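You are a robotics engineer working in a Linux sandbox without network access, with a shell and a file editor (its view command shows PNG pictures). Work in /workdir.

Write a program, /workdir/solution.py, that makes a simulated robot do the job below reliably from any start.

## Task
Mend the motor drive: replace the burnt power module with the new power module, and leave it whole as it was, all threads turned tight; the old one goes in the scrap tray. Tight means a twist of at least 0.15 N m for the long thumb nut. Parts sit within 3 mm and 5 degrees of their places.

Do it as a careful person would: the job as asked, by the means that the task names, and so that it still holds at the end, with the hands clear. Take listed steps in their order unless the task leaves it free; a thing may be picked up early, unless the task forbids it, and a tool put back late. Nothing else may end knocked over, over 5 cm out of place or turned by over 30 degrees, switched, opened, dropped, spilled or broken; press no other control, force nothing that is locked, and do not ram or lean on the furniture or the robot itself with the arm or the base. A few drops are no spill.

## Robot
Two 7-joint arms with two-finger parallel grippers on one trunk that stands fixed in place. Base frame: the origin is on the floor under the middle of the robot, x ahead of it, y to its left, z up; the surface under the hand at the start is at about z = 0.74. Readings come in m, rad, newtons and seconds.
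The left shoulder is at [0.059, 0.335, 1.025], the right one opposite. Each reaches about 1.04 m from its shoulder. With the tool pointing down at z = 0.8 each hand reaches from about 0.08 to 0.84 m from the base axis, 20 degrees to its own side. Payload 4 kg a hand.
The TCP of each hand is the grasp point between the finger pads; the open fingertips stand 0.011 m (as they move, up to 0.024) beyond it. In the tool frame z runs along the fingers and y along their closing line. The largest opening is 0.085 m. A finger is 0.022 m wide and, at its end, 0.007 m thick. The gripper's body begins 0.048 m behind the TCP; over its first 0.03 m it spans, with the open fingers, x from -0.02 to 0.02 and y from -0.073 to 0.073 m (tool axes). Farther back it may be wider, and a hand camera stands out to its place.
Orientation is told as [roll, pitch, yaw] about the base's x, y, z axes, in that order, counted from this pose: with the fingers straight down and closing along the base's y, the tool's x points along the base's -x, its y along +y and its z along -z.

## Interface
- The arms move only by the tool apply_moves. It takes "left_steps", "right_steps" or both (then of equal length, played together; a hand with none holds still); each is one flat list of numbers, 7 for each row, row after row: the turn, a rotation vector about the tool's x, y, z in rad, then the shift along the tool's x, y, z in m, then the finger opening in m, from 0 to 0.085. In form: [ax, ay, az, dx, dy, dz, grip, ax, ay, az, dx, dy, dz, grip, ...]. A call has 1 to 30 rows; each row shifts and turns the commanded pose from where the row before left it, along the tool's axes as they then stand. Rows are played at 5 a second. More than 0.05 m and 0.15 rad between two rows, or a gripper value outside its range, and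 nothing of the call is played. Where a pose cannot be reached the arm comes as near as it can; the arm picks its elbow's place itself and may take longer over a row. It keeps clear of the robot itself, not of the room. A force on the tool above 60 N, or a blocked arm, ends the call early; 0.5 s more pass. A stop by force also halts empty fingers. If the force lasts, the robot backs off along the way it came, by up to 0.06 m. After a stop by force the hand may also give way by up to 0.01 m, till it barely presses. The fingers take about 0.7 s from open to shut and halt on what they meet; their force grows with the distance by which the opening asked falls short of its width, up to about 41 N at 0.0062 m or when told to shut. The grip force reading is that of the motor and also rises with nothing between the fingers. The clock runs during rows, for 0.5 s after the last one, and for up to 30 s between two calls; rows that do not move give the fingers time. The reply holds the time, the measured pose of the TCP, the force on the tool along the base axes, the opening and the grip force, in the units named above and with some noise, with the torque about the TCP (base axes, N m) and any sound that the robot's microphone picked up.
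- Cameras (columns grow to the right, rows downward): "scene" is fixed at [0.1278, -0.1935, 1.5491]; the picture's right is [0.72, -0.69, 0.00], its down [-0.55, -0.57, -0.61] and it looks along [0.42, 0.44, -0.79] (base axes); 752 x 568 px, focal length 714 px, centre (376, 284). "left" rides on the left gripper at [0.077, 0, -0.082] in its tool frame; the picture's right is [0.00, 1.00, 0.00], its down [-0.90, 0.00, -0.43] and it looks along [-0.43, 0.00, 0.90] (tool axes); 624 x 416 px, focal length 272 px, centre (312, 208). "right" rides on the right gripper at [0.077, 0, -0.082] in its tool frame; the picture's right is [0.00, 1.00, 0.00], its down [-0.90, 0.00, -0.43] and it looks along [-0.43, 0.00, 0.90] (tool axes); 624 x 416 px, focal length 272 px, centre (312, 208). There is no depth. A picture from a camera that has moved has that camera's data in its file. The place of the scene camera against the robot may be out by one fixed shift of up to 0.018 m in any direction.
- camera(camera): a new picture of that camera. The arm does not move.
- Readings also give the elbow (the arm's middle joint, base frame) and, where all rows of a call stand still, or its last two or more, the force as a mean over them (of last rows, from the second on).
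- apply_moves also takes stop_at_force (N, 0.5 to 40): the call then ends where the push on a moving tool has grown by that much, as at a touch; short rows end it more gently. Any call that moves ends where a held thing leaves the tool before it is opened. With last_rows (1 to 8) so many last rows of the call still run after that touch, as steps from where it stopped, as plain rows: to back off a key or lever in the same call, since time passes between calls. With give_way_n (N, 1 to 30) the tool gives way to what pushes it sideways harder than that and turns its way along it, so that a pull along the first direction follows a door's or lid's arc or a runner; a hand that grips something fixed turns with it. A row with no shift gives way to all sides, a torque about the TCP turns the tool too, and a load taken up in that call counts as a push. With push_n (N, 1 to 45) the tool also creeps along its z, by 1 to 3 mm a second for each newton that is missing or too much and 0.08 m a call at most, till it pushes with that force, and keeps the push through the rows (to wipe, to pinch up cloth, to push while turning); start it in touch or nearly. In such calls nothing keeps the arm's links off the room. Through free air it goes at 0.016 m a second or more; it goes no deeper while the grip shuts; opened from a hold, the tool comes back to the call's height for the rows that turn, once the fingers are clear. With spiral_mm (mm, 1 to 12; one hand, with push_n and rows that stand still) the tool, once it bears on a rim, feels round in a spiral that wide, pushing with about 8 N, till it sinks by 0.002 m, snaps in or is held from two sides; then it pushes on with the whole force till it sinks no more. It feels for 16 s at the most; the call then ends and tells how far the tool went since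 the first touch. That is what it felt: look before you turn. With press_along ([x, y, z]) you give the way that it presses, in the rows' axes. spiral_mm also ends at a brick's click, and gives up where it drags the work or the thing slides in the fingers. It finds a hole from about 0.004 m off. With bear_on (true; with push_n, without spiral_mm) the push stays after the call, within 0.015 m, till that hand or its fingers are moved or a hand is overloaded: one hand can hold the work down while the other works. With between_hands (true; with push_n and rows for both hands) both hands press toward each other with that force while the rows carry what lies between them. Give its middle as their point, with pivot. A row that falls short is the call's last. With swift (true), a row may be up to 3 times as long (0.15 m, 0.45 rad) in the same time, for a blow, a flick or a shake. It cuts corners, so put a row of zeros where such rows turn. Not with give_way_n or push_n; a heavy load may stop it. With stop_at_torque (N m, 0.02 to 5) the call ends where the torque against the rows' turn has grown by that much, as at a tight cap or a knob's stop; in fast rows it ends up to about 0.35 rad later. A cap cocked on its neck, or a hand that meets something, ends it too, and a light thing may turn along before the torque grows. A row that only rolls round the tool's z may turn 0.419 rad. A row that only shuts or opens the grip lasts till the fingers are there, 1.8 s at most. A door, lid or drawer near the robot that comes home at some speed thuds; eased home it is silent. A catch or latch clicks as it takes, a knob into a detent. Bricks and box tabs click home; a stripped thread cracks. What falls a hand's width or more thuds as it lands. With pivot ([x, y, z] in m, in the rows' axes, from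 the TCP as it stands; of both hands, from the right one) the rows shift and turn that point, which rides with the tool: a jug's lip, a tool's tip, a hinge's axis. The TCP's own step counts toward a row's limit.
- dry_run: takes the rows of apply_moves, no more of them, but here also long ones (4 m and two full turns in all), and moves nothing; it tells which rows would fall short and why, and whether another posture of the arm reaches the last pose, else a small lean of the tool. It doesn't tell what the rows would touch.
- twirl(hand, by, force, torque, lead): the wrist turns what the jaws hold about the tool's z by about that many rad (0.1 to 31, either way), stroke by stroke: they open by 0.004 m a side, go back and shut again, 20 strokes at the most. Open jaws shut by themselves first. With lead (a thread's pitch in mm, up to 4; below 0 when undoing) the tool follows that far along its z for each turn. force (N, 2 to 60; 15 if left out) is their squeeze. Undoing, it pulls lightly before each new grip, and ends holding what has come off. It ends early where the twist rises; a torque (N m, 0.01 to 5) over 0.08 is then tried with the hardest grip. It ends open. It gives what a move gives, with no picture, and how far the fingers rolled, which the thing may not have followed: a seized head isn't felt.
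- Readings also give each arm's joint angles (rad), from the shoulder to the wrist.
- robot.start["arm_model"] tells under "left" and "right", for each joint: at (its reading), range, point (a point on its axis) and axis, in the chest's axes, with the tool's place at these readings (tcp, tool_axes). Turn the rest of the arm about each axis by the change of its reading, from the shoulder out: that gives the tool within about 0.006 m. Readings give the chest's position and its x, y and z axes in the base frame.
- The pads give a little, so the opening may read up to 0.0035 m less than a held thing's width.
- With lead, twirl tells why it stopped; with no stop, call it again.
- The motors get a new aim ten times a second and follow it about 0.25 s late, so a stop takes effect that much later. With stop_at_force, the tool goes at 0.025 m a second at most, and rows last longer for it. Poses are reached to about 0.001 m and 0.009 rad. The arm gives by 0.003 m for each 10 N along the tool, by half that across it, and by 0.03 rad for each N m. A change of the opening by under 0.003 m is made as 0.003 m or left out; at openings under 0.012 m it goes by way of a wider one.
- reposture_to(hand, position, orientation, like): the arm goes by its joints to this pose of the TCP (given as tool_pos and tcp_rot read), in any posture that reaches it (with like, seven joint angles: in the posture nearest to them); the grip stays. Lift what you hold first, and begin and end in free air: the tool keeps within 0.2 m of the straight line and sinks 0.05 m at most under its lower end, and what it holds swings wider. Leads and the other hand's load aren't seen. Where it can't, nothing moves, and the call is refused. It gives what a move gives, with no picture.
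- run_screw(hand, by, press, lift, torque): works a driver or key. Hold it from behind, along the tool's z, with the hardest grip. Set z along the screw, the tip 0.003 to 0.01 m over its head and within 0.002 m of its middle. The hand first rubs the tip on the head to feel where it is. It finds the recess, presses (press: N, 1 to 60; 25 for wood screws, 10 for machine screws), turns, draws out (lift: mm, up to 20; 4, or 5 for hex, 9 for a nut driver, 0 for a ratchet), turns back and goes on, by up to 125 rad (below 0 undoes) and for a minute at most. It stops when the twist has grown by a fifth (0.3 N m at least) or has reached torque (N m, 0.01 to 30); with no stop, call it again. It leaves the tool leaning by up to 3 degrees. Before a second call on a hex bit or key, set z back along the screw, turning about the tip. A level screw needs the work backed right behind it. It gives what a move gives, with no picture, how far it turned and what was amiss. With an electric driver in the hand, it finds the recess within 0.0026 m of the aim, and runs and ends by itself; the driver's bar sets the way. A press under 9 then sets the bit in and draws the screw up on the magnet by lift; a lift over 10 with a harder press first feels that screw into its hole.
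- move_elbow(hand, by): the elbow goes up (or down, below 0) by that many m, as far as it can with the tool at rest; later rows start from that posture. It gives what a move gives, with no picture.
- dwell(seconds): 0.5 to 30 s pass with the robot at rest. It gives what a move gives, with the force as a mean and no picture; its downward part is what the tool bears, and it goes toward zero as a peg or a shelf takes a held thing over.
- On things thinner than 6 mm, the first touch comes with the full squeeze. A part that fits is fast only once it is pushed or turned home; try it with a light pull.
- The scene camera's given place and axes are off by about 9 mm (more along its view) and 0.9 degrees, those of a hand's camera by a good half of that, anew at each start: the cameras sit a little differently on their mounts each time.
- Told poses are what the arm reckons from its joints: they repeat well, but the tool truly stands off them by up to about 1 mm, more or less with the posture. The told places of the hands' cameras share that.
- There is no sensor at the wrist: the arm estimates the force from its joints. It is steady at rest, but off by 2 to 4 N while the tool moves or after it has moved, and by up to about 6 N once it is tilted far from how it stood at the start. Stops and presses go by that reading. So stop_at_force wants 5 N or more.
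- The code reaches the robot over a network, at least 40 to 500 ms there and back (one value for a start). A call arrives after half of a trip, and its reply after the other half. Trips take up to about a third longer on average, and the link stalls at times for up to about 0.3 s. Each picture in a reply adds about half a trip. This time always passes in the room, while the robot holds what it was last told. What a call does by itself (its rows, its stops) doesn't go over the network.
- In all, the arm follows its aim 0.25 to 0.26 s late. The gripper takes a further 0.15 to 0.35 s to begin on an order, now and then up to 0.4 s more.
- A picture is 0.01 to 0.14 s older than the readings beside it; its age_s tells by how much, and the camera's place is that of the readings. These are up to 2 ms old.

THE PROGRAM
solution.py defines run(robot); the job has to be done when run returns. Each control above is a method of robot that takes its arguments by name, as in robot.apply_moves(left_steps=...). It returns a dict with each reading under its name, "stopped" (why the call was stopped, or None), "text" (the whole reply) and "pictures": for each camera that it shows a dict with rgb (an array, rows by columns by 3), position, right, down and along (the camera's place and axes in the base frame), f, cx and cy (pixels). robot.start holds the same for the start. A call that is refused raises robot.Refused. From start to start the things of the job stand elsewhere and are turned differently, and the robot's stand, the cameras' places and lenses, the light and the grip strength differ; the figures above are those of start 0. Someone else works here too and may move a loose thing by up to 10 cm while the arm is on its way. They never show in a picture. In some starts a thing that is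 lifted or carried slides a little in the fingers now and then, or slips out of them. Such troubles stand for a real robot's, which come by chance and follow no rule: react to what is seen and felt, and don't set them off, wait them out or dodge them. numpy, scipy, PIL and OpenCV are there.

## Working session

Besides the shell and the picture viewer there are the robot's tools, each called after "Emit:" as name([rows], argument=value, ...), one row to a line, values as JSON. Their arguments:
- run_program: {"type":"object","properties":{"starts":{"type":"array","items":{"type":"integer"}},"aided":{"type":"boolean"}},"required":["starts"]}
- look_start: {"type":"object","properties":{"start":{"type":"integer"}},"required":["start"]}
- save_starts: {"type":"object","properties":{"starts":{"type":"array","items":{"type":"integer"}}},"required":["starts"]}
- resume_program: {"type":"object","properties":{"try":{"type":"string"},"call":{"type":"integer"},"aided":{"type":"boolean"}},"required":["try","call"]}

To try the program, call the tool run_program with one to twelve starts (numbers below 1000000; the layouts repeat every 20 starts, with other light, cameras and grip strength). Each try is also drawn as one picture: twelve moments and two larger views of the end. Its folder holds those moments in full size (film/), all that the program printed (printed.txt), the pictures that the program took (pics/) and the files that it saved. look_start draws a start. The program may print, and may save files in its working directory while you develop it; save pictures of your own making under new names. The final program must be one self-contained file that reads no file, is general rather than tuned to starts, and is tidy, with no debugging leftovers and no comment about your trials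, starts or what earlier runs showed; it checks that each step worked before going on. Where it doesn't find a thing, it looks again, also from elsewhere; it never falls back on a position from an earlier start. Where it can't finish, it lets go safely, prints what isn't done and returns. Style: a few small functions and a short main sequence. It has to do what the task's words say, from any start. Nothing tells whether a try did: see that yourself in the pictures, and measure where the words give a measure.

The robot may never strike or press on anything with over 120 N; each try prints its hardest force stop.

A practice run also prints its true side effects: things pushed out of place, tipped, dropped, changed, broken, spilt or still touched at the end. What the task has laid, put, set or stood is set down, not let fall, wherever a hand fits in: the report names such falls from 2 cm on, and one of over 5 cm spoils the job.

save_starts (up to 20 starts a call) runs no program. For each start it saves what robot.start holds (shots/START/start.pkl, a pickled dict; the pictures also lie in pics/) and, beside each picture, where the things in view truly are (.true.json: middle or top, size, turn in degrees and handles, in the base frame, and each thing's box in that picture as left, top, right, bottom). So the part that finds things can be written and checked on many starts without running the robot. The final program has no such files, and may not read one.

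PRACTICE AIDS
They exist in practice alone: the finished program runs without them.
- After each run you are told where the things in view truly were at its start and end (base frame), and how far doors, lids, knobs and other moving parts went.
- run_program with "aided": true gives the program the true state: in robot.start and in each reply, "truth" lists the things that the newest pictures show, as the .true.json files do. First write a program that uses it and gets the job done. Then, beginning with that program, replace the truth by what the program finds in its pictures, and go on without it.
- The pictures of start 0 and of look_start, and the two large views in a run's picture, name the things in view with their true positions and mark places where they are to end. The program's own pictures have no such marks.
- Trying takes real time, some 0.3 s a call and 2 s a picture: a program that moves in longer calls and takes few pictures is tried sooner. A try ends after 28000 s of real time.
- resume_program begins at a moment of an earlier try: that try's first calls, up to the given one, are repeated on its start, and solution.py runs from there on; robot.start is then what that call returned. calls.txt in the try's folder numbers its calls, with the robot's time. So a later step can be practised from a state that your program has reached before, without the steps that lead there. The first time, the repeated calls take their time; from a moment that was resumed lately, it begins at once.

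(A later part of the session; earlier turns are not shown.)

```bash
cd /workdir && ls && cat build.sh && wc -l src/*.py dev/*.py && cat src/a_shapes.py src/b_vision.py
```

```text
__pycache__
build.sh
dev
pics
runs
shots
solution.py
src
start0
tmp
#!/bin/bash
# build.sh [dev files...] : concatenates the sources into solution.py
cd /workdir; cat src/a_shapes.py src/b_vision.py src/c_scene.py src/d_arm.py src/e_job.py "$@" > solution.py; python -m py_compile solution.py; wc -l solution.py
  142 src/a_shapes.py
  162 src/b_vision.py
  125 src/c_scene.py
  100 src/d_arm.py
  268 src/e_job.py
   75 src/z_dev.py
   55 dev/ba.py
   62 dev/base.py
   99 dev/gather.py
  119 dev/mock.py
   11 dev/mont.py
   20 dev/t1.py
   18 dev/t2.py
   24 dev/t3.py
   39 dev/t4.py
   19 dev/t5.py
   28 dev/t6.py
   29 dev/t7.py
   18 dev/t8.py
  153 dev/vis.py
   32 dev/vis0.py
 1598 total
"""Replace the burnt power module of the motor drive with the new one.

Things are found by their colours, then placed exactly by fitting models of their edges to the
pictures of the hand cameras. Poses are 4 x 4 matrices in metres; shapes are given in millimetres.
A thing's frame lies in the middle of its foot. A hand's frame lies in its TCP, with z up the
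fingers, y along their closing line and the camera towards -x.
"""
import re

import cv2
import numpy as np
from numpy.linalg import inv, norm
from scipy.ndimage import distance_transform_edt
from scipy.spatial.distance import cdist
from scipy.spatial.transform import Rotation

MM = 0.001
BENCH = 0.74
REACH = 0.69
TRAVEL_HEIGHT = 0.87
THREAD_PITCH_MM = 0.8
TIGHT_TORQUE = 0.25
GOOD_SCORE = 0.35


class Mishap(Exception):
    """A step went wrong and may be tried again."""


class Failure(Exception):
    """The job cannot be finished."""


# ---------------------------------------------------------------- geometry

def pose(shift=(0, 0, 0), turn=(0, 0, 0)):
    T = np.eye(4)
    T[:3, :3], T[:3, 3] = Rotation.from_rotvec(turn).as_matrix(), shift
    return T


def level(point, yaw=0.0):
    return pose(point, (0, 0, yaw))


def raised(T, by):
    return pose((0, 0, by)) @ T


def mapped(T, points):
    return np.asarray(points) @ T[:3, :3].T + T[:3, 3]


def turn_of(T):
    return Rotation.from_matrix(T[:3, :3]).as_rotvec()


def heading(T):
    return np.arctan2(-T[0, 1], T[1, 1])


def tilt(T):
    return np.arccos(np.clip(T[2, 2], -1, 1))


def distance(A, B):
    return norm(A[:3, 3] - B[:3, 3])


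def wrap(angle):
    return (angle + np.pi) % (2 * np.pi) - np.pi


def unit(v):
    return v / (norm(v, axis=-1, keepdims=True) + 1e-12)


class Prism:
    """A convex solid. Each row of edges is a point, a direction and the two faces' normals."""

    def __init__(self, outline, low, high):
        outline = np.array(outline, float) * MM
        rings = [np.c_[outline, np.full(len(outline), z * MM)] for z in (low, high)]
        sides = unit(np.cross(np.roll(rings[0], -1, 0) - rings[0], (0, 0, 1)))
        self.corners = np.vstack(rings)
        self.normals = np.vstack([sides, (0, 0, -1), (0, 0, 1)])
        self.offsets = (self.corners @ self.normals.T).max(0)
        lines = [(*self.corners[i::len(outline)], sides[i - 1], sides[i]) for i in range(len(outline))]
        lines += [(ring[i - 1], ring[i], sides[i - 1], cap)
                  for ring, cap in zip(rings, self.normals[-2:]) for i in range(len(outline))]
        self.edges = np.array([(point, unit(b - a), *faces) for a, b, *faces in lines for point
                               in np.linspace(a, b, 2 * round(norm(b - a) / (3 * MM)) + 1)[1::2]])

    def blocks(self, eye, points):
        """Which of the points it hides from the eye."""
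        rate = (points - eye) @ self.normals.T + 1e-12
        crossing = (self.offsets - 0.2 * MM - self.normals @ eye) / rate
        enter, leave = np.where(rate < 0, crossing, 0).max(1), np.where(rate > 0, crossing, 1).min(1)
        return enter < np.minimum(leave, 1)


def box(length, width, low, high, x=0, y=0):
    corners = np.array([(1, 1), (-1, 1), (-1, -1), (1, -1)]) * (length, width) / 2
    return Prism(corners + (x, y), low, high)


def rod(diameter, low, high, x=0, y=0):
    angles = np.linspace(0, 2 * np.pi, max(8, round(diameter * 1.5)), endpoint=False)
    return Prism(np.c_[np.cos(angles), np.sin(angles)] * diameter / 2 + (x, y), low, high)


def hand_shape(opening):
    half = opening / 2 / MM
    tip = 2500 * (opening - 0.011) ** 2 - 24.3
    return [box(50, 150, 62, 110)] + [part for side in (1, -1) for part in (
        box(23, 9, tip - 1, tip + 40, y=side * (half + 3.5)),
        box(26, 12, tip + 10, tip + 45, y=side * (half + 10)),
        box(38, 44, tip + 40, tip + 80, y=side * (half + 22)))]


def points_of(bodies):
    """Points along all the edges of these (shape, pose) pairs."""
    return np.vstack([mapped(T, prism.edges[:, 0]) for shape, T in bodies for prism in shape])


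BOARD = [box(159, 95, 2, 12), box(152, 88, 12, 13.4), box(54, 34, 13.4, 18.8), box(51, 31, 18.8, 18.9),
         *[rod(8.5, 13.4, 26.6, x, 35) for x in (-66, -53, 53, 66)],
         *[box(21.6, 9.6, 13.4, 24.6, x, -37) for x in (-61, 61)],
         *[part for x in (-44, 44) for part in (rod(9, 13.4, 29.2, x), rod(4.8, 29.2, 47, x))]]
MODULE = [box(57.5, 36.3, 5, 17.8), Prism([(28.9, 18.3), (19.8, 18.3), (28.9, 9.2)], 17.8, 17.9),
          Prism([(24.5, 6.5), (17, 14), (-24.5, 14), (-24.5, -14), (24.5, -14)], 0, 5)]
COOLER = [box(112, 44, 0, 4.7), box(53.5, 44, 4.7, 27.2), *[rod(6.3, 4.7, 4.8, x) for x in (-44, 44)]]
NUT = [rod(10.5, 0, 22.5), rod(25.2, 22.5, 33.8), rod(5.3, 33.8, 33.9)]
TRAY = [box(110, 130, 2, 27)]

SOCKET = pose((0, 0, 14.7 * MM))
COOLER_SEAT = pose((0, 0, 33.6 * MM))
STUDS = [pose((x * MM, 0, 38.8 * MM)) for x in (-44, 44)]
THREAD_LENGTH = 5 * MM
TRAY_FLOOR = level((0, 0, 4 * MM), 0)


# ---------------------------------------------------------------- vision

def colour_masks(rgb):
    """Sorts the pixels by their colour against that of the blue bench."""
    levels = np.log(cv2.blur(rgb, (3, 3)) + 8)
    r, g, b = levels.transpose(2, 0, 1)
    bluish = (b - r > 0.2) & (b - r < 0.8) & (b > g) & (g > r) & (b >= min(4.3, np.median(b)))
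    r, g, b = (levels - np.median(levels[bluish] if bluish.any() else levels[0], 0)).transpose(2, 0, 1)
    warm, green = r - b, g - (r + b) / 2
    masks = dict(bench=(abs(warm) < 0.2) & (abs(green) < 0.05) & (g > -0.9) & (g < 0.4),
                 red=r - g > 0.7, green=(green > 0.15) & (g > r),
                 blue=(b > -1) & ((warm < -0.25) | (warm < 0.25) & (green < -0.05)))
    masks["brown"] = ~np.any(list(masks.values()), 0)
    masks["black"] = masks["brown"] & (np.maximum(r, g) < -0.5)
    return masks


def hull(pixels):
    return cv2.convexHull(np.float32(pixels))[:, 0]


def centroid(polygon):
    moments = cv2.moments(polygon)
    return np.array([moments["m10"], moments["m01"]]) / (moments["m00"] + 1e-9)


def overlap(one, other):
    common = cv2.intersectConvexConvex(one, other)[0]
    return common / (cv2.contourArea(one) + cv2.contourArea(other) - common)


class View:
    """A picture from a hand's camera; mount is the correction to the camera's told pose."""

    def __init__(self, picture, hand, mount):
        self.rgb = picture["rgb"].astype(np.float32)
        self.focal, self.centre = picture["f"], np.array([picture["cx"], picture["cy"]]) - 0.5
        self.told, self.hand, self.mount = camera_pose(picture), hand, mount
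        self.masks = colour_masks(self.rgb)
        self.slopes = np.gradient(cv2.GaussianBlur(self.rgb, (0, 0), 0.8), axis=(1, 0))

    @property
    def camera(self):
        return self.told @ self.mount

    def pixels(self, points, nudge=np.eye(4)):
        local = mapped(inv(self.camera @ nudge), points)
        return self.centre + self.focal * local[..., :2] / np.maximum(local[..., 2:], 0.01)

    def point_at(self, pixel, height):
        ray = self.camera[:3, :3] @ np.r_[pixel - self.centre, self.focal]
        return self.camera[:3, 3] + ray * (height - self.camera[2, 3]) / min(ray[2], -1)

    def sample(self, image, points):
        """The image's values where the points show; 0 outside the picture."""
        pixels = np.float32(self.pixels(points)).reshape(len(points), -1, 2)
        return cv2.remap(np.float32(image), pixels, None, cv2.INTER_LINEAR).reshape(points.shape[:-1])

    def silhouette(self, bodies):
        mask = np.zeros(self.rgb.shape[:2], np.uint8)
        for shape, T in bodies:
            for prism in shape:
                cv2.fillConvexPoly(mask, np.int32(hull(self.pixels(mapped(T, prism.corners))).round()), 1)
        return mask > 0

    def hidden(self, points, bodies):
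        pixels = self.pixels(points)
        hidden = ((pixels < 2) | (pixels > np.array(self.rgb.shape[1::-1]) - 3)).any(1)
        for shape, T in [*bodies, self.hand]:
            eye, local = mapped(inv(T), self.camera[:3, 3]), mapped(inv(T), points)
            hidden |= np.any([prism.blocks(eye, local) for prism in shape], 0)
        return hidden

    def edges(self, bodies, others):
        """Points on the bodies' visible edges, and the edges' normals in the picture."""
        pairs = []
        for shape, T in bodies:
            edges = np.vstack([prism.edges for prism in shape])
            sight = mapped(inv(T), self.camera[:3, 3]) - edges[:, 0]
            facing = (np.einsum("ij,ikj->ik", sight, edges[:, 2:]) > 0).sum(1)
            sharp = (edges[:, 2] * edges[:, 3]).sum(1) < 0.5
            edges = edges[(facing == 1) | (facing == 2) & sharp]
            pairs.append(mapped(T, [edges[:, 0], edges[:, 0] + MM * edges[:, 1]]))
        pairs = np.hstack(pairs)
        points, ahead = pairs[:, ~self.hidden(pairs[0], [*bodies, *others])]
        return points, unit(self.pixels(ahead) - self.pixels(points))[:, ::-1] * (1, -1)

    def matches(self, pixels, normals, blur):
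        """How far along each normal the picture has an edge, and how sure that is (0 to 1)."""
        steps = np.arange(-3 * blur - 1, 3 * blur + 1.1, 0.5)
        grid = np.float32(pixels[:, None] + steps[:, None] * normals[:, None])
        gx, gy = (cv2.remap(slope, grid, None, cv2.INTER_CUBIC) for slope in self.slopes)
        nx, ny = normals.T[:, :, None, None]
        across, along = norm(gx * nx + gy * ny, axis=2), norm(gx * ny - gy * nx, axis=2)
        before, here, after = across[:, :-2], across[:, 1:-1], across[:, 2:]
        strength = (here - along[:, 1:-1] - 2).clip(0) * (here > before) * (here >= after)
        offsets = steps[1:-1] + ((after - before) / (2 * here - before - after + 1e-6)).clip(-1, 1) / 4
        weights = strength / (strength + 8) * np.exp(-0.5 * (offsets / blur) ** 2)
        total = weights.sum(1)
        return (weights * offsets).sum(1) / (total + 1e-9), total / (total + 0.3)


def camera_pose(picture):
    axes = np.transpose([picture["right"], picture["down"], picture["along"]])
    return pose(picture["position"], Rotation.from_matrix(axes).as_rotvec())


def fit(bodies, views, spread, others=(), axes=np.eye(4), blur=6.0, slack=(0,) * 6):
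    """The motion that lays the bodies' edges on those in the views, and the share that then match.

    spread tells how far they may shift along and turn about the axes; slack tells the same for
    the camera's mount, which is corrected in place.
    """
    frame = pose(points_of(bodies).mean(0), turn_of(axes))
    scale, x, support = np.r_[spread, slack], np.zeros(12), 0.0
    seen = [(view, *view.edges(bodies, others)) for view in views]

    def motion(x):
        return frame @ pose(x[:3] * scale[:3], x[3:6] * scale[3:6]) @ inv(frame)

    def nudge(x):
        return pose(x[6:9] * scale[6:9], x[9:] * scale[9:])

    for width in np.geomspace(blur, 0.7, 14):
        A, b, sure = np.eye(12), -x, []
        for view, points, normals in (entry for entry in seen if len(entry[1])):
            pixels = view.pixels(mapped(motion(x), points), nudge(x))
            offsets, weights = view.matches(pixels, normals, width)
            J = np.zeros((12, len(points)))
            for i in np.flatnonzero(scale):
                y = x + 0.01 * np.eye(12)[i]
                J[i] = 100 * ((view.pixels(mapped(motion(y), points), nudge(y)) - pixels) * normals).sum(1)
            A, b = A + (J * weights) @ J.T / width ** 2, b + J @ (weights * offsets) / width ** 2
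            sure += list(weights)
        x = x + np.linalg.solve(A, b) * (1.5 if width > 1 else 1)
        support = sum(sure) / (len(sure) + 10)
    views[0].mount[:] = views[0].mount @ nudge(x)
    return motion(x), support


def blobs(view, colour, covered):
    """The outlines of the patches of this colour, and of the things on the bench that have some."""
    for mask in (view.masks[colour], ~view.masks["bench"]):
        mask = cv2.morphologyEx(np.uint8(mask & ~covered), cv2.MORPH_OPEN, np.ones((2, 2)))
        mask = cv2.morphologyEx(mask, cv2.MORPH_CLOSE, np.ones((5, 5)))
        count, labels, stats, _ = cv2.connectedComponentsWithStats(mask)
        for label in range(1, count):
            if stats[label, cv2.CC_STAT_AREA] > 100 and view.masks[colour][labels == label].mean() > 0.1:
                yield hull(np.argwhere(labels == label)[:, ::-1])


def pose_in_blob(view, corners, attitude, blob):
    """Stands the corners on the bench so that they show in the blob; gives the overlap and pose."""
    points = mapped(attitude, corners)
    shift = np.array([0, 0, BENCH - points[:, 2].min()])
    middle = points.mean(0) + shift
    aim = view.point_at(centroid(blob), middle[2])
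    shift += aim - middle
    shift += aim - view.point_at(centroid(hull(view.pixels(points + shift))), middle[2])
    return overlap(hull(view.pixels(points + shift)), blob), pose(shift) @ attitude
```

```bash
cd /workdir && cat src/c_scene.py src/d_arm.py
```

```text
# ---------------------------------------------------------------- what stands where

HALF_TURN = level((0, 0, 0), np.pi)
ON_BENCH = (0.005, 0.005, 0, 0, 0, 0.05)
IN_HAND = (0.003, 0.001, 0.005, 0, 0.03, 0.01)
ANYHOW = (0.003, 0.003, 0.005, 0.05, 0.05, 0.05)
GRID_STEP = 0.005
GRID = np.stack(np.mgrid[0.1:0.85:GRID_STEP, -0.45:0.45:GRID_STEP, BENCH:BENCH + 1], -1)[:, :, 0]


class Thing:
    """Its pose is kept relative to its carrier: a hand, another thing, or None for the bench.

    width is what the jaws span on it, hold the TCP's height over its foot when it is held, and
    entry how deep it sinks into its place on the drive.
    """

    def __init__(self, name, shape, colour, width=0.0, hold=0.0, entry=0.0, carrier=None, seat=None):
        self.name, self.shape, self.colour = name, shape, colour
        self.width, self.hold, self.entry = width, hold, entry
        self.carrier, self.local, self.lost = carrier, seat, carrier is None
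        self.corners = np.vstack([prism.corners for prism in shape])
        self.radius = norm(self.corners[:, :2], axis=1).max()

    @property
    def pose(self):
        return self.carrier.pose @ self.local if self.carrier else self.local

    @property
    def known(self):
        return not self.lost and not getattr(self.carrier, "lost", False)

    def put(self, T, carrier):
        self.carrier, self.local, self.lost = carrier, inv(carrier.pose) @ T if carrier else T, False

    def lose(self, why):
        self.put(self.pose, None)
        self.lost = True
        return Mishap(f"the {self.name} {why}")


def corner_contrast(view, T):
    """How much the module's white corner outshines the face beside it."""
    corner, beside = (view.sample(view.rgb[..., 0], mapped(T, np.array(points) * MM)).mean() for points in (
        [(27, 16, 18), (25, 16.5, 18), (27, 14, 18)], [(26, 6, 18), (21, 11, 18), (16, 16.5, 18)]))
    return corner - beside


class Scene:
    def __init__(self):
        self.drive = Thing("motor drive", BOARD, "green")
        self.tray = Thing("scrap tray", TRAY, "red")
        self.new = Thing("new power module", MODULE, "blue", 0.037, 0.0265, 0.005)
        self.burnt = Thing("burnt power module", MODULE, "brown", 0.037, 0.0265, 0.005, self.drive, SOCKET)
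        self.cooler = Thing("cooler", COOLER, "black", 0.044, 0.026, 0.015, self.drive, COOLER_SEAT)
        self.nuts = [Thing("thumb nut", NUT, "red", 0.025, 0.0445, 0.005, self.drive, stud) for stud in STUDS]
        self.things = [self.drive, self.tray, self.new, self.burnt, self.cooler, *self.nuts]
        self.bare = np.zeros(GRID.shape[:2], bool)

    def around(self, thing):
        """The bodies of the other things whose places are known."""
        return [(other.shape, other.pose) for other in self.things if other.known and other is not thing]

    def riders(self, thing, T):
        return [(other.shape, T @ other.local) for other in self.things if other.carrier is thing]

    def examine(self, thing, T, view, spread, axes=np.eye(4), blur=6.0):
        """Fits the thing, starting from pose T; gives a score (about 0.6 if right) and the pose."""
        others = self.around(thing) if thing.known else self.around(thing) + self.riders(thing, T)
        motion, support = fit([(thing.shape, T)], [view], spread, others, axes, blur)
        area = view.silhouette([(thing.shape, motion @ T)]) & ~view.silhouette([view.hand])
        coloured, bare = (view.masks[name][area].sum() / (area.sum() + 50) for name in (thing.colour, "bench"))
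        return support * min(1, coloured / 0.15) * (1 - bare), motion @ T

    def follow(self, thing, view, spread=ON_BENCH, axes=np.eye(4)):
        """Updates the pose of a thing that should be about where it was; a mishap if it is not."""
        score, T = self.examine(thing, thing.pose, view, spread, axes)
        if distance(T, thing.pose) > 2 * MM:
            score, T = self.examine(thing, T, view, spread, axes)
        if score < GOOD_SCORE:
            raise thing.lose("is not where it was")
        thing.put(T, thing.carrier)
        if thing is self.new and corner_contrast(view, T @ HALF_TURN) > corner_contrast(view, T) + 30:
            thing.put(T @ HALF_TURN, thing.carrier)
            raise Mishap(f"the {thing.name} lies the other way round")

    def guesses(self, thing, view):
        """Rough poses of the thing that would explain a blob in the view."""
        alike = [(other.shape, other.pose) for other in self.things if other.known and other.colour == thing.colour]
        corners = np.vstack([thing.corners, *[points_of([rider])[::9] for rider in self.riders(thing, np.eye(4))]])
        attitudes = [level((0, 0, 0), yaw) for yaw in np.radians(range(0, 360, 15))]
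        for blob in blobs(view, thing.colour, view.silhouette([view.hand, *alike])):
            tries = [pose_in_blob(view, corners, attitude, blob) for attitude in attitudes]
            yield from (T for share, T in sorted(tries, key=lambda pair: -pair[0])[:4] if share > 0.55)

    def search(self, thing, view):
        """Looks for a lost thing in the whole view and tells whether it was found."""
        fits = [self.examine(thing, T, view, ON_BENCH, blur=10) for T in self.guesses(thing, view)]
        if fits:
            best = max(fits, key=lambda pair: pair[0])[1]
            fits = [self.examine(thing, T, view, ON_BENCH) for T in (best, best @ HALF_TURN)]
            score, best = max(fits, key=lambda pair: pair[0])
            if score > GOOD_SCORE:
                thing.put(best, None)
        return thing.known

    def free_spot(self, part, room, allowed):
        """The place near the drive that has this much bare bench round it, or else the most."""
        free = np.uint8(self.bare)
        for body in self.around(part):
            cells = (points_of([body])[:, :2] - GRID[0, 0, :2]) / GRID_STEP
            cv2.fillConvexPoly(free, np.int32(hull(cells[:, ::-1]).round()), 0)
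        clear = distance_transform_edt(np.pad(free, 1))[1:-1, 1:-1] * GRID_STEP * allowed
        if clear.max() < part.radius + 0.01:
            raise Failure(f"there is no room on the bench for the {part.name}")
        merit = np.minimum(clear, room) - 0.03 * norm(GRID - self.drive.pose[:3, 3], axis=2)
        return GRID.reshape(-1, 3)[merit.argmax()]

    def skyline(self, part, goal):
        """The height of the tallest thing beside the part's way to the goal."""
        points = points_of(self.around(part))
        way = np.linspace(part.pose[:2, 3], goal[:2, 3], 30)
        return points[cdist(points[:, :2], way).min(1) < part.radius + 0.02, 2].max(initial=BENCH)


# ---------------------------------------------------------------- the arms

class Arm:
    def __init__(self, robot, side):
        self.robot, self.side, self.sign = robot, side, 1 if side == "left" else -1
        self.shoulder = np.array([0.06, 0.335 * self.sign])
        self.opening, self.load, self.mount = 0.085, None, np.eye(4)
        self.note(robot.start)
        self.lens = inv(self.pose) @ camera_pose(robot.start["pictures"][side])

    def note(self, reply):
        """Takes in the readings, and notices if what the hand held is gone."""
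        turn = Rotation.from_euler("xyz", reply[f"{self.side}_tcp_rot"]).as_rotvec()
        self.pose = pose(reply[f"{self.side}_tool_pos"], turn)
        self.width, self.wrist = reply[f"{self.side}_width"], reply[f"{self.side}_joint angles"][6]
        if self.load and self.width < self.load.width / 3:
            part, self.load = self.load, None
            raise part.lose("slipped out of the fingers")
        return reply

    def view(self, picture=None):
        picture = picture or self.robot.camera(camera=self.side)["pictures"][self.side]
        self.pose = camera_pose(picture) @ inv(self.lens)
        return View(picture, (hand_shape(self.width), self.pose), self.mount)

    def span(self, point):
        return norm(point[..., :2] - self.shoulder, axis=-1)

    def bearing(self, point):
        return np.arctan2(*(point[:2] - self.shoulder)[::-1])

    def wrist_at(self, T):
        """The last joint's angle at this pose; 0, mid range, with the camera on the far side."""
        return wrap(np.pi - self.sign * (heading(T) - self.bearing(T[:3, 3])))

    def path(self, goal, step):
        """Poses on the straight way to the goal, turning the way round that the wrist allows."""
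        swing = wrap(heading(goal) - heading(self.pose))
        if abs(swing) > 0.1:
            wanted = (self.sign * (self.wrist - self.wrist_at(goal))
                      + self.bearing(goal[:3, 3]) - self.bearing(self.pose[:3, 3]))
            swing = wanted + wrap(swing - wanted)
        shift, attitude = goal[:3, 3] - self.pose[:3, 3], pose(turn=turn_of(self.pose))
        lean = turn_of(inv(level(shift, swing) @ attitude) @ goal)
        count = int(max(norm(shift) / step, (abs(swing) + norm(lean)) / 0.14)) + 1
        return [level(self.pose[:3, 3] + shift * t, swing * t) @ attitude @ pose(turn=lean * t)
                for t in np.linspace(0, 1, count + 1)]

    def play(self, steps, **options):
        """Plays these motions of the hand's frame, and tells whether something stopped them."""
        rows = [[*turn_of(step) * (-1, 1, -1), *step[:3, 3] * (-1, 1, -1), self.opening] for step in steps]
        for first in range(0, len(rows), 30):
            flat = np.ravel(rows[first:first + 30]).tolist()
            reply = self.note(self.robot.apply_moves(**{f"{self.side}_steps": flat}, **options))
            if "out of reach" in reply["text"]:
                raise Mishap(f"the {self.side} arm fell short")
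            if reply["stopped"]:
                return True
        return False

    def touches(self, goal, step=0.002, force=5):
        """Moves gently towards the goal, and tells whether it met something."""
        path = self.path(goal, step)
        return self.play([inv(a) @ b for a, b in zip(path, path[1:])], stop_at_force=force)

    def move(self, goal):
        path = self.path(goal, 0.02 if self.load else 0.04)
        if self.play([inv(a) @ b for a, b in zip(path, path[1:])] + [np.eye(4)]):
            raise Mishap(f"the {self.side} arm was stopped")

    def rise(self, height):
        if self.pose[2, 3] < height - 2 * MM:
            self.move(raised(self.pose, height - self.pose[2, 3]))

    def travel(self, goal, height=TRAVEL_HEIGHT):
        """Goes to a pose over the goal, keeping the TCP at this height at least."""
        self.rise(height)
        self.move(raised(goal, max(0, height - goal[2, 3])))

    def jaws(self, opening):
        self.opening = min(opening, 0.085)
        self.play([np.eye(4)])

    def twirl(self, by, force, torque):
        """Turns a nut; gives the angle that the fingers rolled, and why they stopped."""
        lead = THREAD_PITCH_MM * np.sign(by)
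        reply = self.note(self.robot.twirl(hand=self.side, by=by, force=force, torque=torque, lead=lead))
        self.opening = 0 if reply[f"{self.side}_gripper_force"] > 5 else self.width
        rolled = re.search(r"rolled: (-?[\d.]+)", reply["text"])
        return float(rolled[1]) if rolled else 0.0, reply["stopped"] or ""

    def park(self):
        """Takes the hand clear of the work, with the arm in its plain posture."""
        self.rise(TRAVEL_HEIGHT + 0.05)
        place = np.array([0.42, 0.48 * self.sign, 1.0])
        yaw = self.bearing(place) + np.pi
        self.note(self.robot.reposture_to(hand=self.side, position=place.tolist(), orientation=[0, 0, wrap(yaw)],
                                          like=[-0.38, 0.3, 0, 1.6, 0, 1.25, 0]))
```

```bash
cd /workdir && cat src/e_job.py src/z_dev.py
```

```text
# ---------------------------------------------------------------- handling

class Worker:
    """Works with one arm at a time; the other one is parked."""

    def __init__(self, robot):
        self.scene = Scene()
        self.arms = [Arm(robot, side) for side in ("right", "left")]

    def switch(self, arm):
        if arm is not self.arm and not self.arm.load:
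            self.arm.park()
            self.arm = arm

    def choose_arm(self, *points):
        """Takes the arm that suits these points, and tells whether it reaches them all."""
        spans = {arm: arm.span(np.array(points)).max() for arm in self.arms}
        if spans[self.arm] > REACH - 0.04:
            self.switch(min(spans, key=spans.get))
        return spans[self.arm] <= REACH

    def look(self):
        view = self.arm.view()
        self.scene.bare |= view.sample(view.masks["bench"], GRID) > 0.5
        return view

    def look_over(self, point, turn=0.0, height=TRAVEL_HEIGHT, lean=0.0):
        arm = self.arm
        share = min(1, (REACH - 0.3 * (height - TRAVEL_HEIGHT) - 0.3 * lean) / arm.span(point))
        place = arm.shoulder + share * (point[:2] - arm.shoulder)
        arm.travel(level((*place, height), arm.bearing(place) + np.pi + turn) @ pose(turn=(0, lean, 0)))
        return self.look()

    def find(self, thing):
        """Looks for a lost thing, first where it last was, then all over the bench."""
        lookouts = [] if thing.local is None else [(thing.pose[:3, 3], turn, 0.9) for turn in (0, 1.6, -1.6)]
        lookouts += [(np.array([x, y]), turn, 1.0) for turn in (0, 1.6) for x in (0.5, 0.35, 0.65) for y in (-0.12, 0.12)]
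        for point, turn, height in lookouts:
            self.choose_arm(point)
            if self.scene.search(thing, self.look_over(point, turn, height)):
                return
        raise Failure(f"the {thing.name} is nowhere to be seen")

    def calibrate(self, arm):
        """Learns how the hand's camera sits on its mount, from several views of the whole drive."""
        drive = self.scene.drive
        self.switch(arm)
        arm.mount[:] = np.eye(4)
        views = [self.look_over(drive.pose[:3, 3], turn, lean=lean) for turn, lean in ((-2, 0), (0, 0.3), (0, 0), (2, 0))]
        for blur in (12, 4):
            whole = [(drive.shape, drive.pose), *self.scene.riders(drive, drive.pose)]
            motion, _ = fit(whole, views, ON_BENCH, blur=blur, slack=(0.004,) * 3 + (0.008,) * 3)
            drive.put(motion @ drive.pose, None)
        for view in views:
            self.scene.follow(drive, view)
        self.look_over(drive.pose[:3, 3], height=1.0)

    def follow(self, part):
        """Takes a new look at a part that is not in the hand."""
        self.scene.follow(part.carrier or part, self.look())

    def grasp_for(self, part, goal):
        """The hand's pose in the part's frame that suits the wrist both here and at the goal."""
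        grasps = [level((0, 0, part.hold), yaw) for yaw in (0, np.pi)]
        return min(grasps, key=lambda G: max(abs(self.arm.wrist_at(T @ G)) for T in (part.pose, goal)))

    def approach(self, part, grasp):
        """Lowers the open fingers round the part, watching it all the way."""
        arm = self.arm
        arm.rise(TRAVEL_HEIGHT)
        arm.jaws(part.width + 0.02)
        arm.travel(part.pose @ grasp)
        self.follow(part)
        arm.move(raised(part.pose @ grasp, 0.035))
        self.follow(part)
        if arm.touches(part.pose @ grasp, step=0.005, force=8):
            raise (part.carrier or part).lose("was met too early")
        self.follow(part)
        if distance(arm.pose, part.pose @ grasp) > 4 * MM:
            raise Mishap(f"the {part.name} has moved")
        arm.move(part.pose @ grasp)

    def pick(self, part, goal):
        arm = self.arm
        if part.shape is NUT and part.carrier:
            self.unscrew(part)
        else:
            self.approach(part, self.grasp_for(part, goal))
            arm.jaws(0)
        if abs(arm.width - part.width) > 4 * MM:
            raise part.lose("was missed")
        part.put(part.pose, arm)
        arm.load = part

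    def check_hold(self, view):
        """Sees how the part sits in the fingers now."""
        part = self.arm.load
        self.scene.follow(part, view, IN_HAND, self.arm.pose)

    def carry(self, part, goal):
        foot = max(self.scene.skyline(part, goal), goal[2, 3] + part.entry) + 0.012
        self.arm.rise(foot - part.local[2, 3])
        self.check_hold(self.look())
        self.arm.travel(goal @ inv(part.local), foot - part.local[2, 3])

    def line_up(self, part, target, seat, height):
        """Holds the part this high over its seat, as seen in the pictures."""
        for _ in range(4):
            view = self.look()
            self.check_hold(view)
            if target:
                self.scene.follow(target, view)
            wanted = raised(target.pose @ seat if target else seat, height)
            error = inv(wanted) @ part.pose
            if abs(error[2, 3]) < 2 * MM and norm(error[:2, 3]) < (0.4 if target is self.scene.drive else 3) * MM \
                    and norm(turn_of(error)) < 0.015:
                return
            self.arm.move(wanted @ inv(part.local))

    def place(self, part, target, seat):
        """Lowers the held part till it bears on its seat, given in the target's frame, and lets go."""
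        arm, height = self.arm, part.entry + 0.007
        if part.shape is NUT and abs(arm.wrist_at((target.pose @ seat if target else seat) @ inv(part.local))) > np.pi / 2:
            seat = seat @ HALF_TURN
        self.carry(part, target.pose @ seat if target else seat)
        for _ in range(4):
            self.line_up(part, target, seat, height)
            touched = arm.touches(raised(arm.pose, -height - 0.005))
            self.check_hold(self.look())
            if touched and abs(part.pose[2, 3] - (target.pose @ seat if target else seat)[2, 3]) < 2.3 * MM:
                break
            arm.move(raised(arm.pose, height))
        else:
            raise Mishap(f"the {part.name} does not go into its place")
        part.put(target.pose @ seat if target else raised(part.pose, BENCH - part.pose[2, 3]), target)
        arm.load = None
        arm.jaws(part.width + 0.02)
        arm.move(raised(arm.pose, 0.035))
        self.verify(part)

    def verify(self, part):
        """Makes sure that a part which was let go sits where it should."""
        view, local = self.look(), part.local
        if part.carrier:
            self.scene.follow(part.carrier, view)
        expected = part.pose
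        self.scene.follow(part, view, ANYHOW)
        if distance(part.pose, expected) > 3 * MM or tilt(part.pose) > np.radians(5):
            raise part.lose("does not sit in its place")
        part.local = local

    def spot_for(self, part):
        reachable = (GRID[..., 0] > 0.28) & np.all([arm.span(GRID) < REACH - 0.04 for arm in self.arms], 0)
        return level(self.scene.free_spot(part, part.radius + 0.06, reachable), heading(part.pose))

    def set_aside(self, part):
        spot = self.spot_for(part)
        if not self.choose_arm(part.pose[:3, 3], spot[:3, 3]):
            raise Failure(f"the {part.name} is out of reach")
        self.pick(part, spot)
        self.place(part, None, spot)

    def install(self, part, target, seat):
        if not self.choose_arm(part.pose[:3, 3], (target.pose @ seat)[:3, 3]):
            self.set_aside(part)
            if not self.choose_arm(part.pose[:3, 3], (target.pose @ seat)[:3, 3]):
                raise Failure(f"the {target.name} is out of reach")
        self.pick(part, target.pose @ seat)
        self.place(part, target, seat)

    def turn_nut(self, nut, by, force, torque):
        """One spell of turning, with the hand on the stud's axis and the fingers clear of the fins."""
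        arm, stud = self.arm, nut.local[:3, 3] * (1, 1, 0)
        grasp = pose(stud - nut.local[:3, 3] + (0, 0, 0.0870 + max(by, 0) * THREAD_PITCH_MM * MM / (2 * np.pi)))
        if distance(arm.pose, nut.pose @ grasp) > 0.01:
            self.choose_arm(nut.pose[:3, 3])
            arm = self.arm
            self.approach(nut, grasp @ pose(turn=turn_of(self.grasp_for(nut, nut.pose))))
        else:
            self.follow(nut)
            arm.move(level((nut.pose @ grasp)[:3, 3], heading(arm.pose)))
        rolled, stop = arm.twirl(by, force, torque)
        rise = np.clip(nut.local[2, 3] - STUDS[0][2, 3] - rolled * THREAD_PITCH_MM * MM / (2 * np.pi), 0, THREAD_LENGTH)
        nut.local = pose(stud + (0, 0, STUDS[0][2, 3] + rise))
        return rolled, stop

    def unscrew(self, nut):
        for _ in range(6):
            if "come off" in self.turn_nut(nut, -16, 20, 0.6)[1]:
                nut.put(self.arm.pose @ pose((0, 0, -nut.hold)), None)
                return
        raise Failure("a thumb nut does not come off its stud")

    def run_down(self, nut):
        """Screws a nut down almost to the cooler, which one tight nut alone would lever up."""
        left = 33.0
        for _ in range(5):
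            rolled, stop = self.turn_nut(nut, min(left, 16), 15, TIGHT_TORQUE)
            left -= rolled
            if left < 1:
                break
        self.arm.move(raised(self.arm.pose, 0.035))
        self.verify(nut)

    def tighten(self, nut):
        for _ in range(4):
            if "torque" in self.turn_nut(nut, 12, 30, TIGHT_TORQUE)[1]:
                return
        raise Failure("a thumb nut does not get tight")

    def let_go(self):
        """Sets down what the hand holds, and takes the open fingers up."""
        if self.arm.load:
            self.place(self.arm.load, None, self.spot_for(self.arm.load))
        if self.arm.opening == 0:
            self.arm.jaws(self.arm.width + 0.02)
        self.arm.rise(TRAVEL_HEIGHT)

    def persist(self, step, *arguments):
        """Does a step; after a mishap it finds what was lost and tries again."""
        for attempt in range(8):
            try:
                if attempt:
                    self.let_go()
                for thing in self.scene.things:
                    if thing.lost:
                        self.find(thing)
                return step(*arguments)
            except Mishap as mishap:
                print(f"Trying again: {mishap}.")
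        raise Failure("too much went wrong")


# ---------------------------------------------------------------- the job

def steps(worker):
    scene = worker.scene
    drive, nuts = scene.drive, scene.nuts
    return [*[(f"check the {arm.side} camera", worker.calibrate, arm) for arm in worker.arms],
            *[("take off a thumb nut", worker.set_aside, nut) for nut in nuts],
            ("take off the cooler", worker.set_aside, scene.cooler),
            ("scrap the burnt module", worker.install, scene.burnt, scene.tray, TRAY_FLOOR),
            ("put in the new module", worker.install, scene.new, drive, SOCKET),
            ("put back the cooler", worker.install, scene.cooler, drive, COOLER_SEAT),
            *[step for nut, stud in zip(nuts, STUDS) for step in (
                ("put back a thumb nut", worker.install, nut, drive, raised(stud, THREAD_LENGTH)),
                ("screw it down", worker.run_down, nut))],
            *[("tighten a thumb nut", worker.tighten, nut) for nut in nuts[::-1] * 2]]


def run(robot):
    worker = Worker(robot)
    for arm in worker.arms:
        view = arm.view(robot.start["pictures"][arm.side])
        for thing in worker.scene.things:
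            if thing.lost:
                worker.scene.search(thing, view)
        arm.park()
    to_do = steps(worker)
    try:
        while to_do:
            worker.persist(*to_do[0][1:])
            to_do.pop(0)
    except (Failure, robot.Refused) as failure:
        print(f"Stopped: {failure}. Not done: {'; '.join(step[0] for step in to_do)}.")
    worker.let_go()
    worker.arm.park()


# ======== development hooks ========
import pickle, time, traceback
np.set_printoptions(precision=1, suppress=True, linewidth=200)
DEV = dict(n=0, truth=[], clock=0, log=[], pic=None, depth=0)
NAMES = {'motor drive': 'motor drive base', 'cooler': 'module cooler', 'thumb nut': 'long thumb nut'}
DEVFILE = []
def say(*a):
    if not DEVFILE: DEVFILE.append(open('dev.txt', 'w'))
    _print(f"[{DEV['n']:3d} {DEV['clock']:6.1f}]", *a, file=DEVFILE[0], flush=True)
_print = print
def print(*a): say('PRINT', *a); _print(f"[{DEV['n']}]", *a)
def truth_line():
    return ' | '.join(f"{t['name'][:8]} {t['centre']} y{t['yaw']:.0f} t{t['tilt']}" for t in DEV['truth'] if t['name'] in
                      ('motor drive base', 'module cooler', 'long thumb nut', 'new power module', 'burnt power module', 'scrap tray'))
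def versus(thing, T):
    mid = mapped(T, [0, 0, {'motor drive': .024, 'cooler': .014, 'thumb nut': .017, 'scrap tray': .014}.get(thing.name, .0095)])
    ts = [t for t in DEV['truth'] if t['name'] == NAMES.get(thing.name, thing.name)]
    if not ts: return f'at {mid * 1e3} tilt {np.degrees(tilt(T)):.1f}'
    t = min(ts, key=lambda t: norm(mid - t['centre']))
    yaw = '' if thing.shape is NUT else f" yaw {np.degrees(wrap(heading(T) - np.radians(t['yaw']))):.1f}"
    return f"err {(mid - t['centre']) * 1e3}{yaw} tilt {np.degrees(tilt(T)):.1f}/{t['tilt']}"
class Proxy:
    def __init__(s, robot): s.r, s.start, s.Refused = robot, robot.start, robot.Refused; DEV['truth'] = robot.start.get('truth', [])
    def __getattr__(s, name):
        def call(**kw):
            r = getattr(s.r, name)(**kw); DEV['n'] += 1; DEV['clock'] = r.get('clock', DEV['clock'])
            if name == 'camera': DEV['truth'] = r.get('truth', []); DEV['pic'] = DEV['n']
            else:
                side = kw.get('hand') or ('left' if 'left_steps' in kw else 'right')
                extra = [l for l in r['text'].split('\n') if not l.startswith(('left_', 'right_', 'clock', 'chest', 'right joints', 'left joints', 'stopped in row', 'stopped: '))]
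                if name != 'apply_moves' or r['stopped'] or extra:
                    say('  ', name, side, {k: round(float(v), 2) for k, v in kw.items() if k in ('by', 'force', 'torque')} or '', r[side + '_tool_pos'], r[side + '_tcp_rot'], 'F', r[side + '_wrist_force'],
                        'w', r[side + '_width'], 'q', np.array(r[side + '_joint angles']), (r['stopped'] or '')[:70], ' / '.join(extra)[:200])
            return r
        return call
def _hook(cls, name):
    def deco(f):
        old = getattr(cls, name)
        setattr(cls, name, lambda self, *a, **k: f(old, self, *a, **k))
    return deco
@_hook(Scene, 'examine')
def _(old, self, *a, **k):
    r = old(self, *a, **k); DEV['score'] = r[0]; DEV['best'] = max(DEV.get('best', 0), r[0]); return r
def _state(scene):
    return [(t.name, t.local if t.local is None else t.local.copy(), t.lost, getattr(t.carrier, 'name', getattr(t.carrier, 'side', None))) for t in scene.things]
@_hook(Scene, 'follow')
def _(old, self, thing, view, *a, **k):
    DEV['log'].append(dict(kind='follow', n=DEV['pic'], i=self.things.index(thing), state=_state(self), args=a, mount=view.mount.copy(), hand=view.hand[1], width=DEV.get('width'), truth=DEV['truth']))
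    try: old(self, thing, view, *a, **k)
    except Mishap:
        say(f"     follow {thing.name} FAILED {DEV['score']:.2f}", truth_line()); raise
    held = f' held {thing.local[:3, 3] * 1e3} lean {np.degrees(np.arcsin(thing.local[0, 2])):.1f}' if isinstance(thing.carrier, Arm) else ''
    say(f"     follow {thing.name} {DEV['score']:.2f} {versus(thing, thing.pose)}{held}")
@_hook(Scene, 'search')
def _(old, self, thing, view, *a, **k):
    DEV['log'].append(dict(kind='search', n=DEV['pic'], i=self.things.index(thing), state=_state(self), args=(), mount=view.mount.copy(), hand=view.hand[1], width=DEV.get('width'), truth=DEV['truth']))
    DEV['best'] = 0; t = time.process_time(); r = old(self, thing, view, *a, **k)
    say(f"     search {thing.name} {r} {DEV['best']:.2f} {time.process_time() - t:.1f}s", versus(thing, thing.pose) if r else truth_line()); return r
@_hook(Arm, 'view')
def _(old, self, *a):
    DEV['width'] = self.width; return old(self, *a)
@_hook(Worker, 'persist')
def _(old, self, step, *a):
    say('STEP', step.__name__, [getattr(x, 'name', getattr(x, 'side', '')) for x in a]); r = old(self, step, *a)
    say('done', truth_line()); return r
@_hook(Worker, 'calibrate')
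def _(old, self, arm):
    old(self, arm); say('     mount', arm.mount[:3, 3] * 1e3, np.degrees(turn_of(arm.mount)))
_run = run
def run(robot):
    try: _run(Proxy(robot))
    except Exception: print(traceback.format_exc())
    finally: say('END cpu', time.process_time()); pickle.dump(DEV['log'], open('log.pkl', 'wb'))
```

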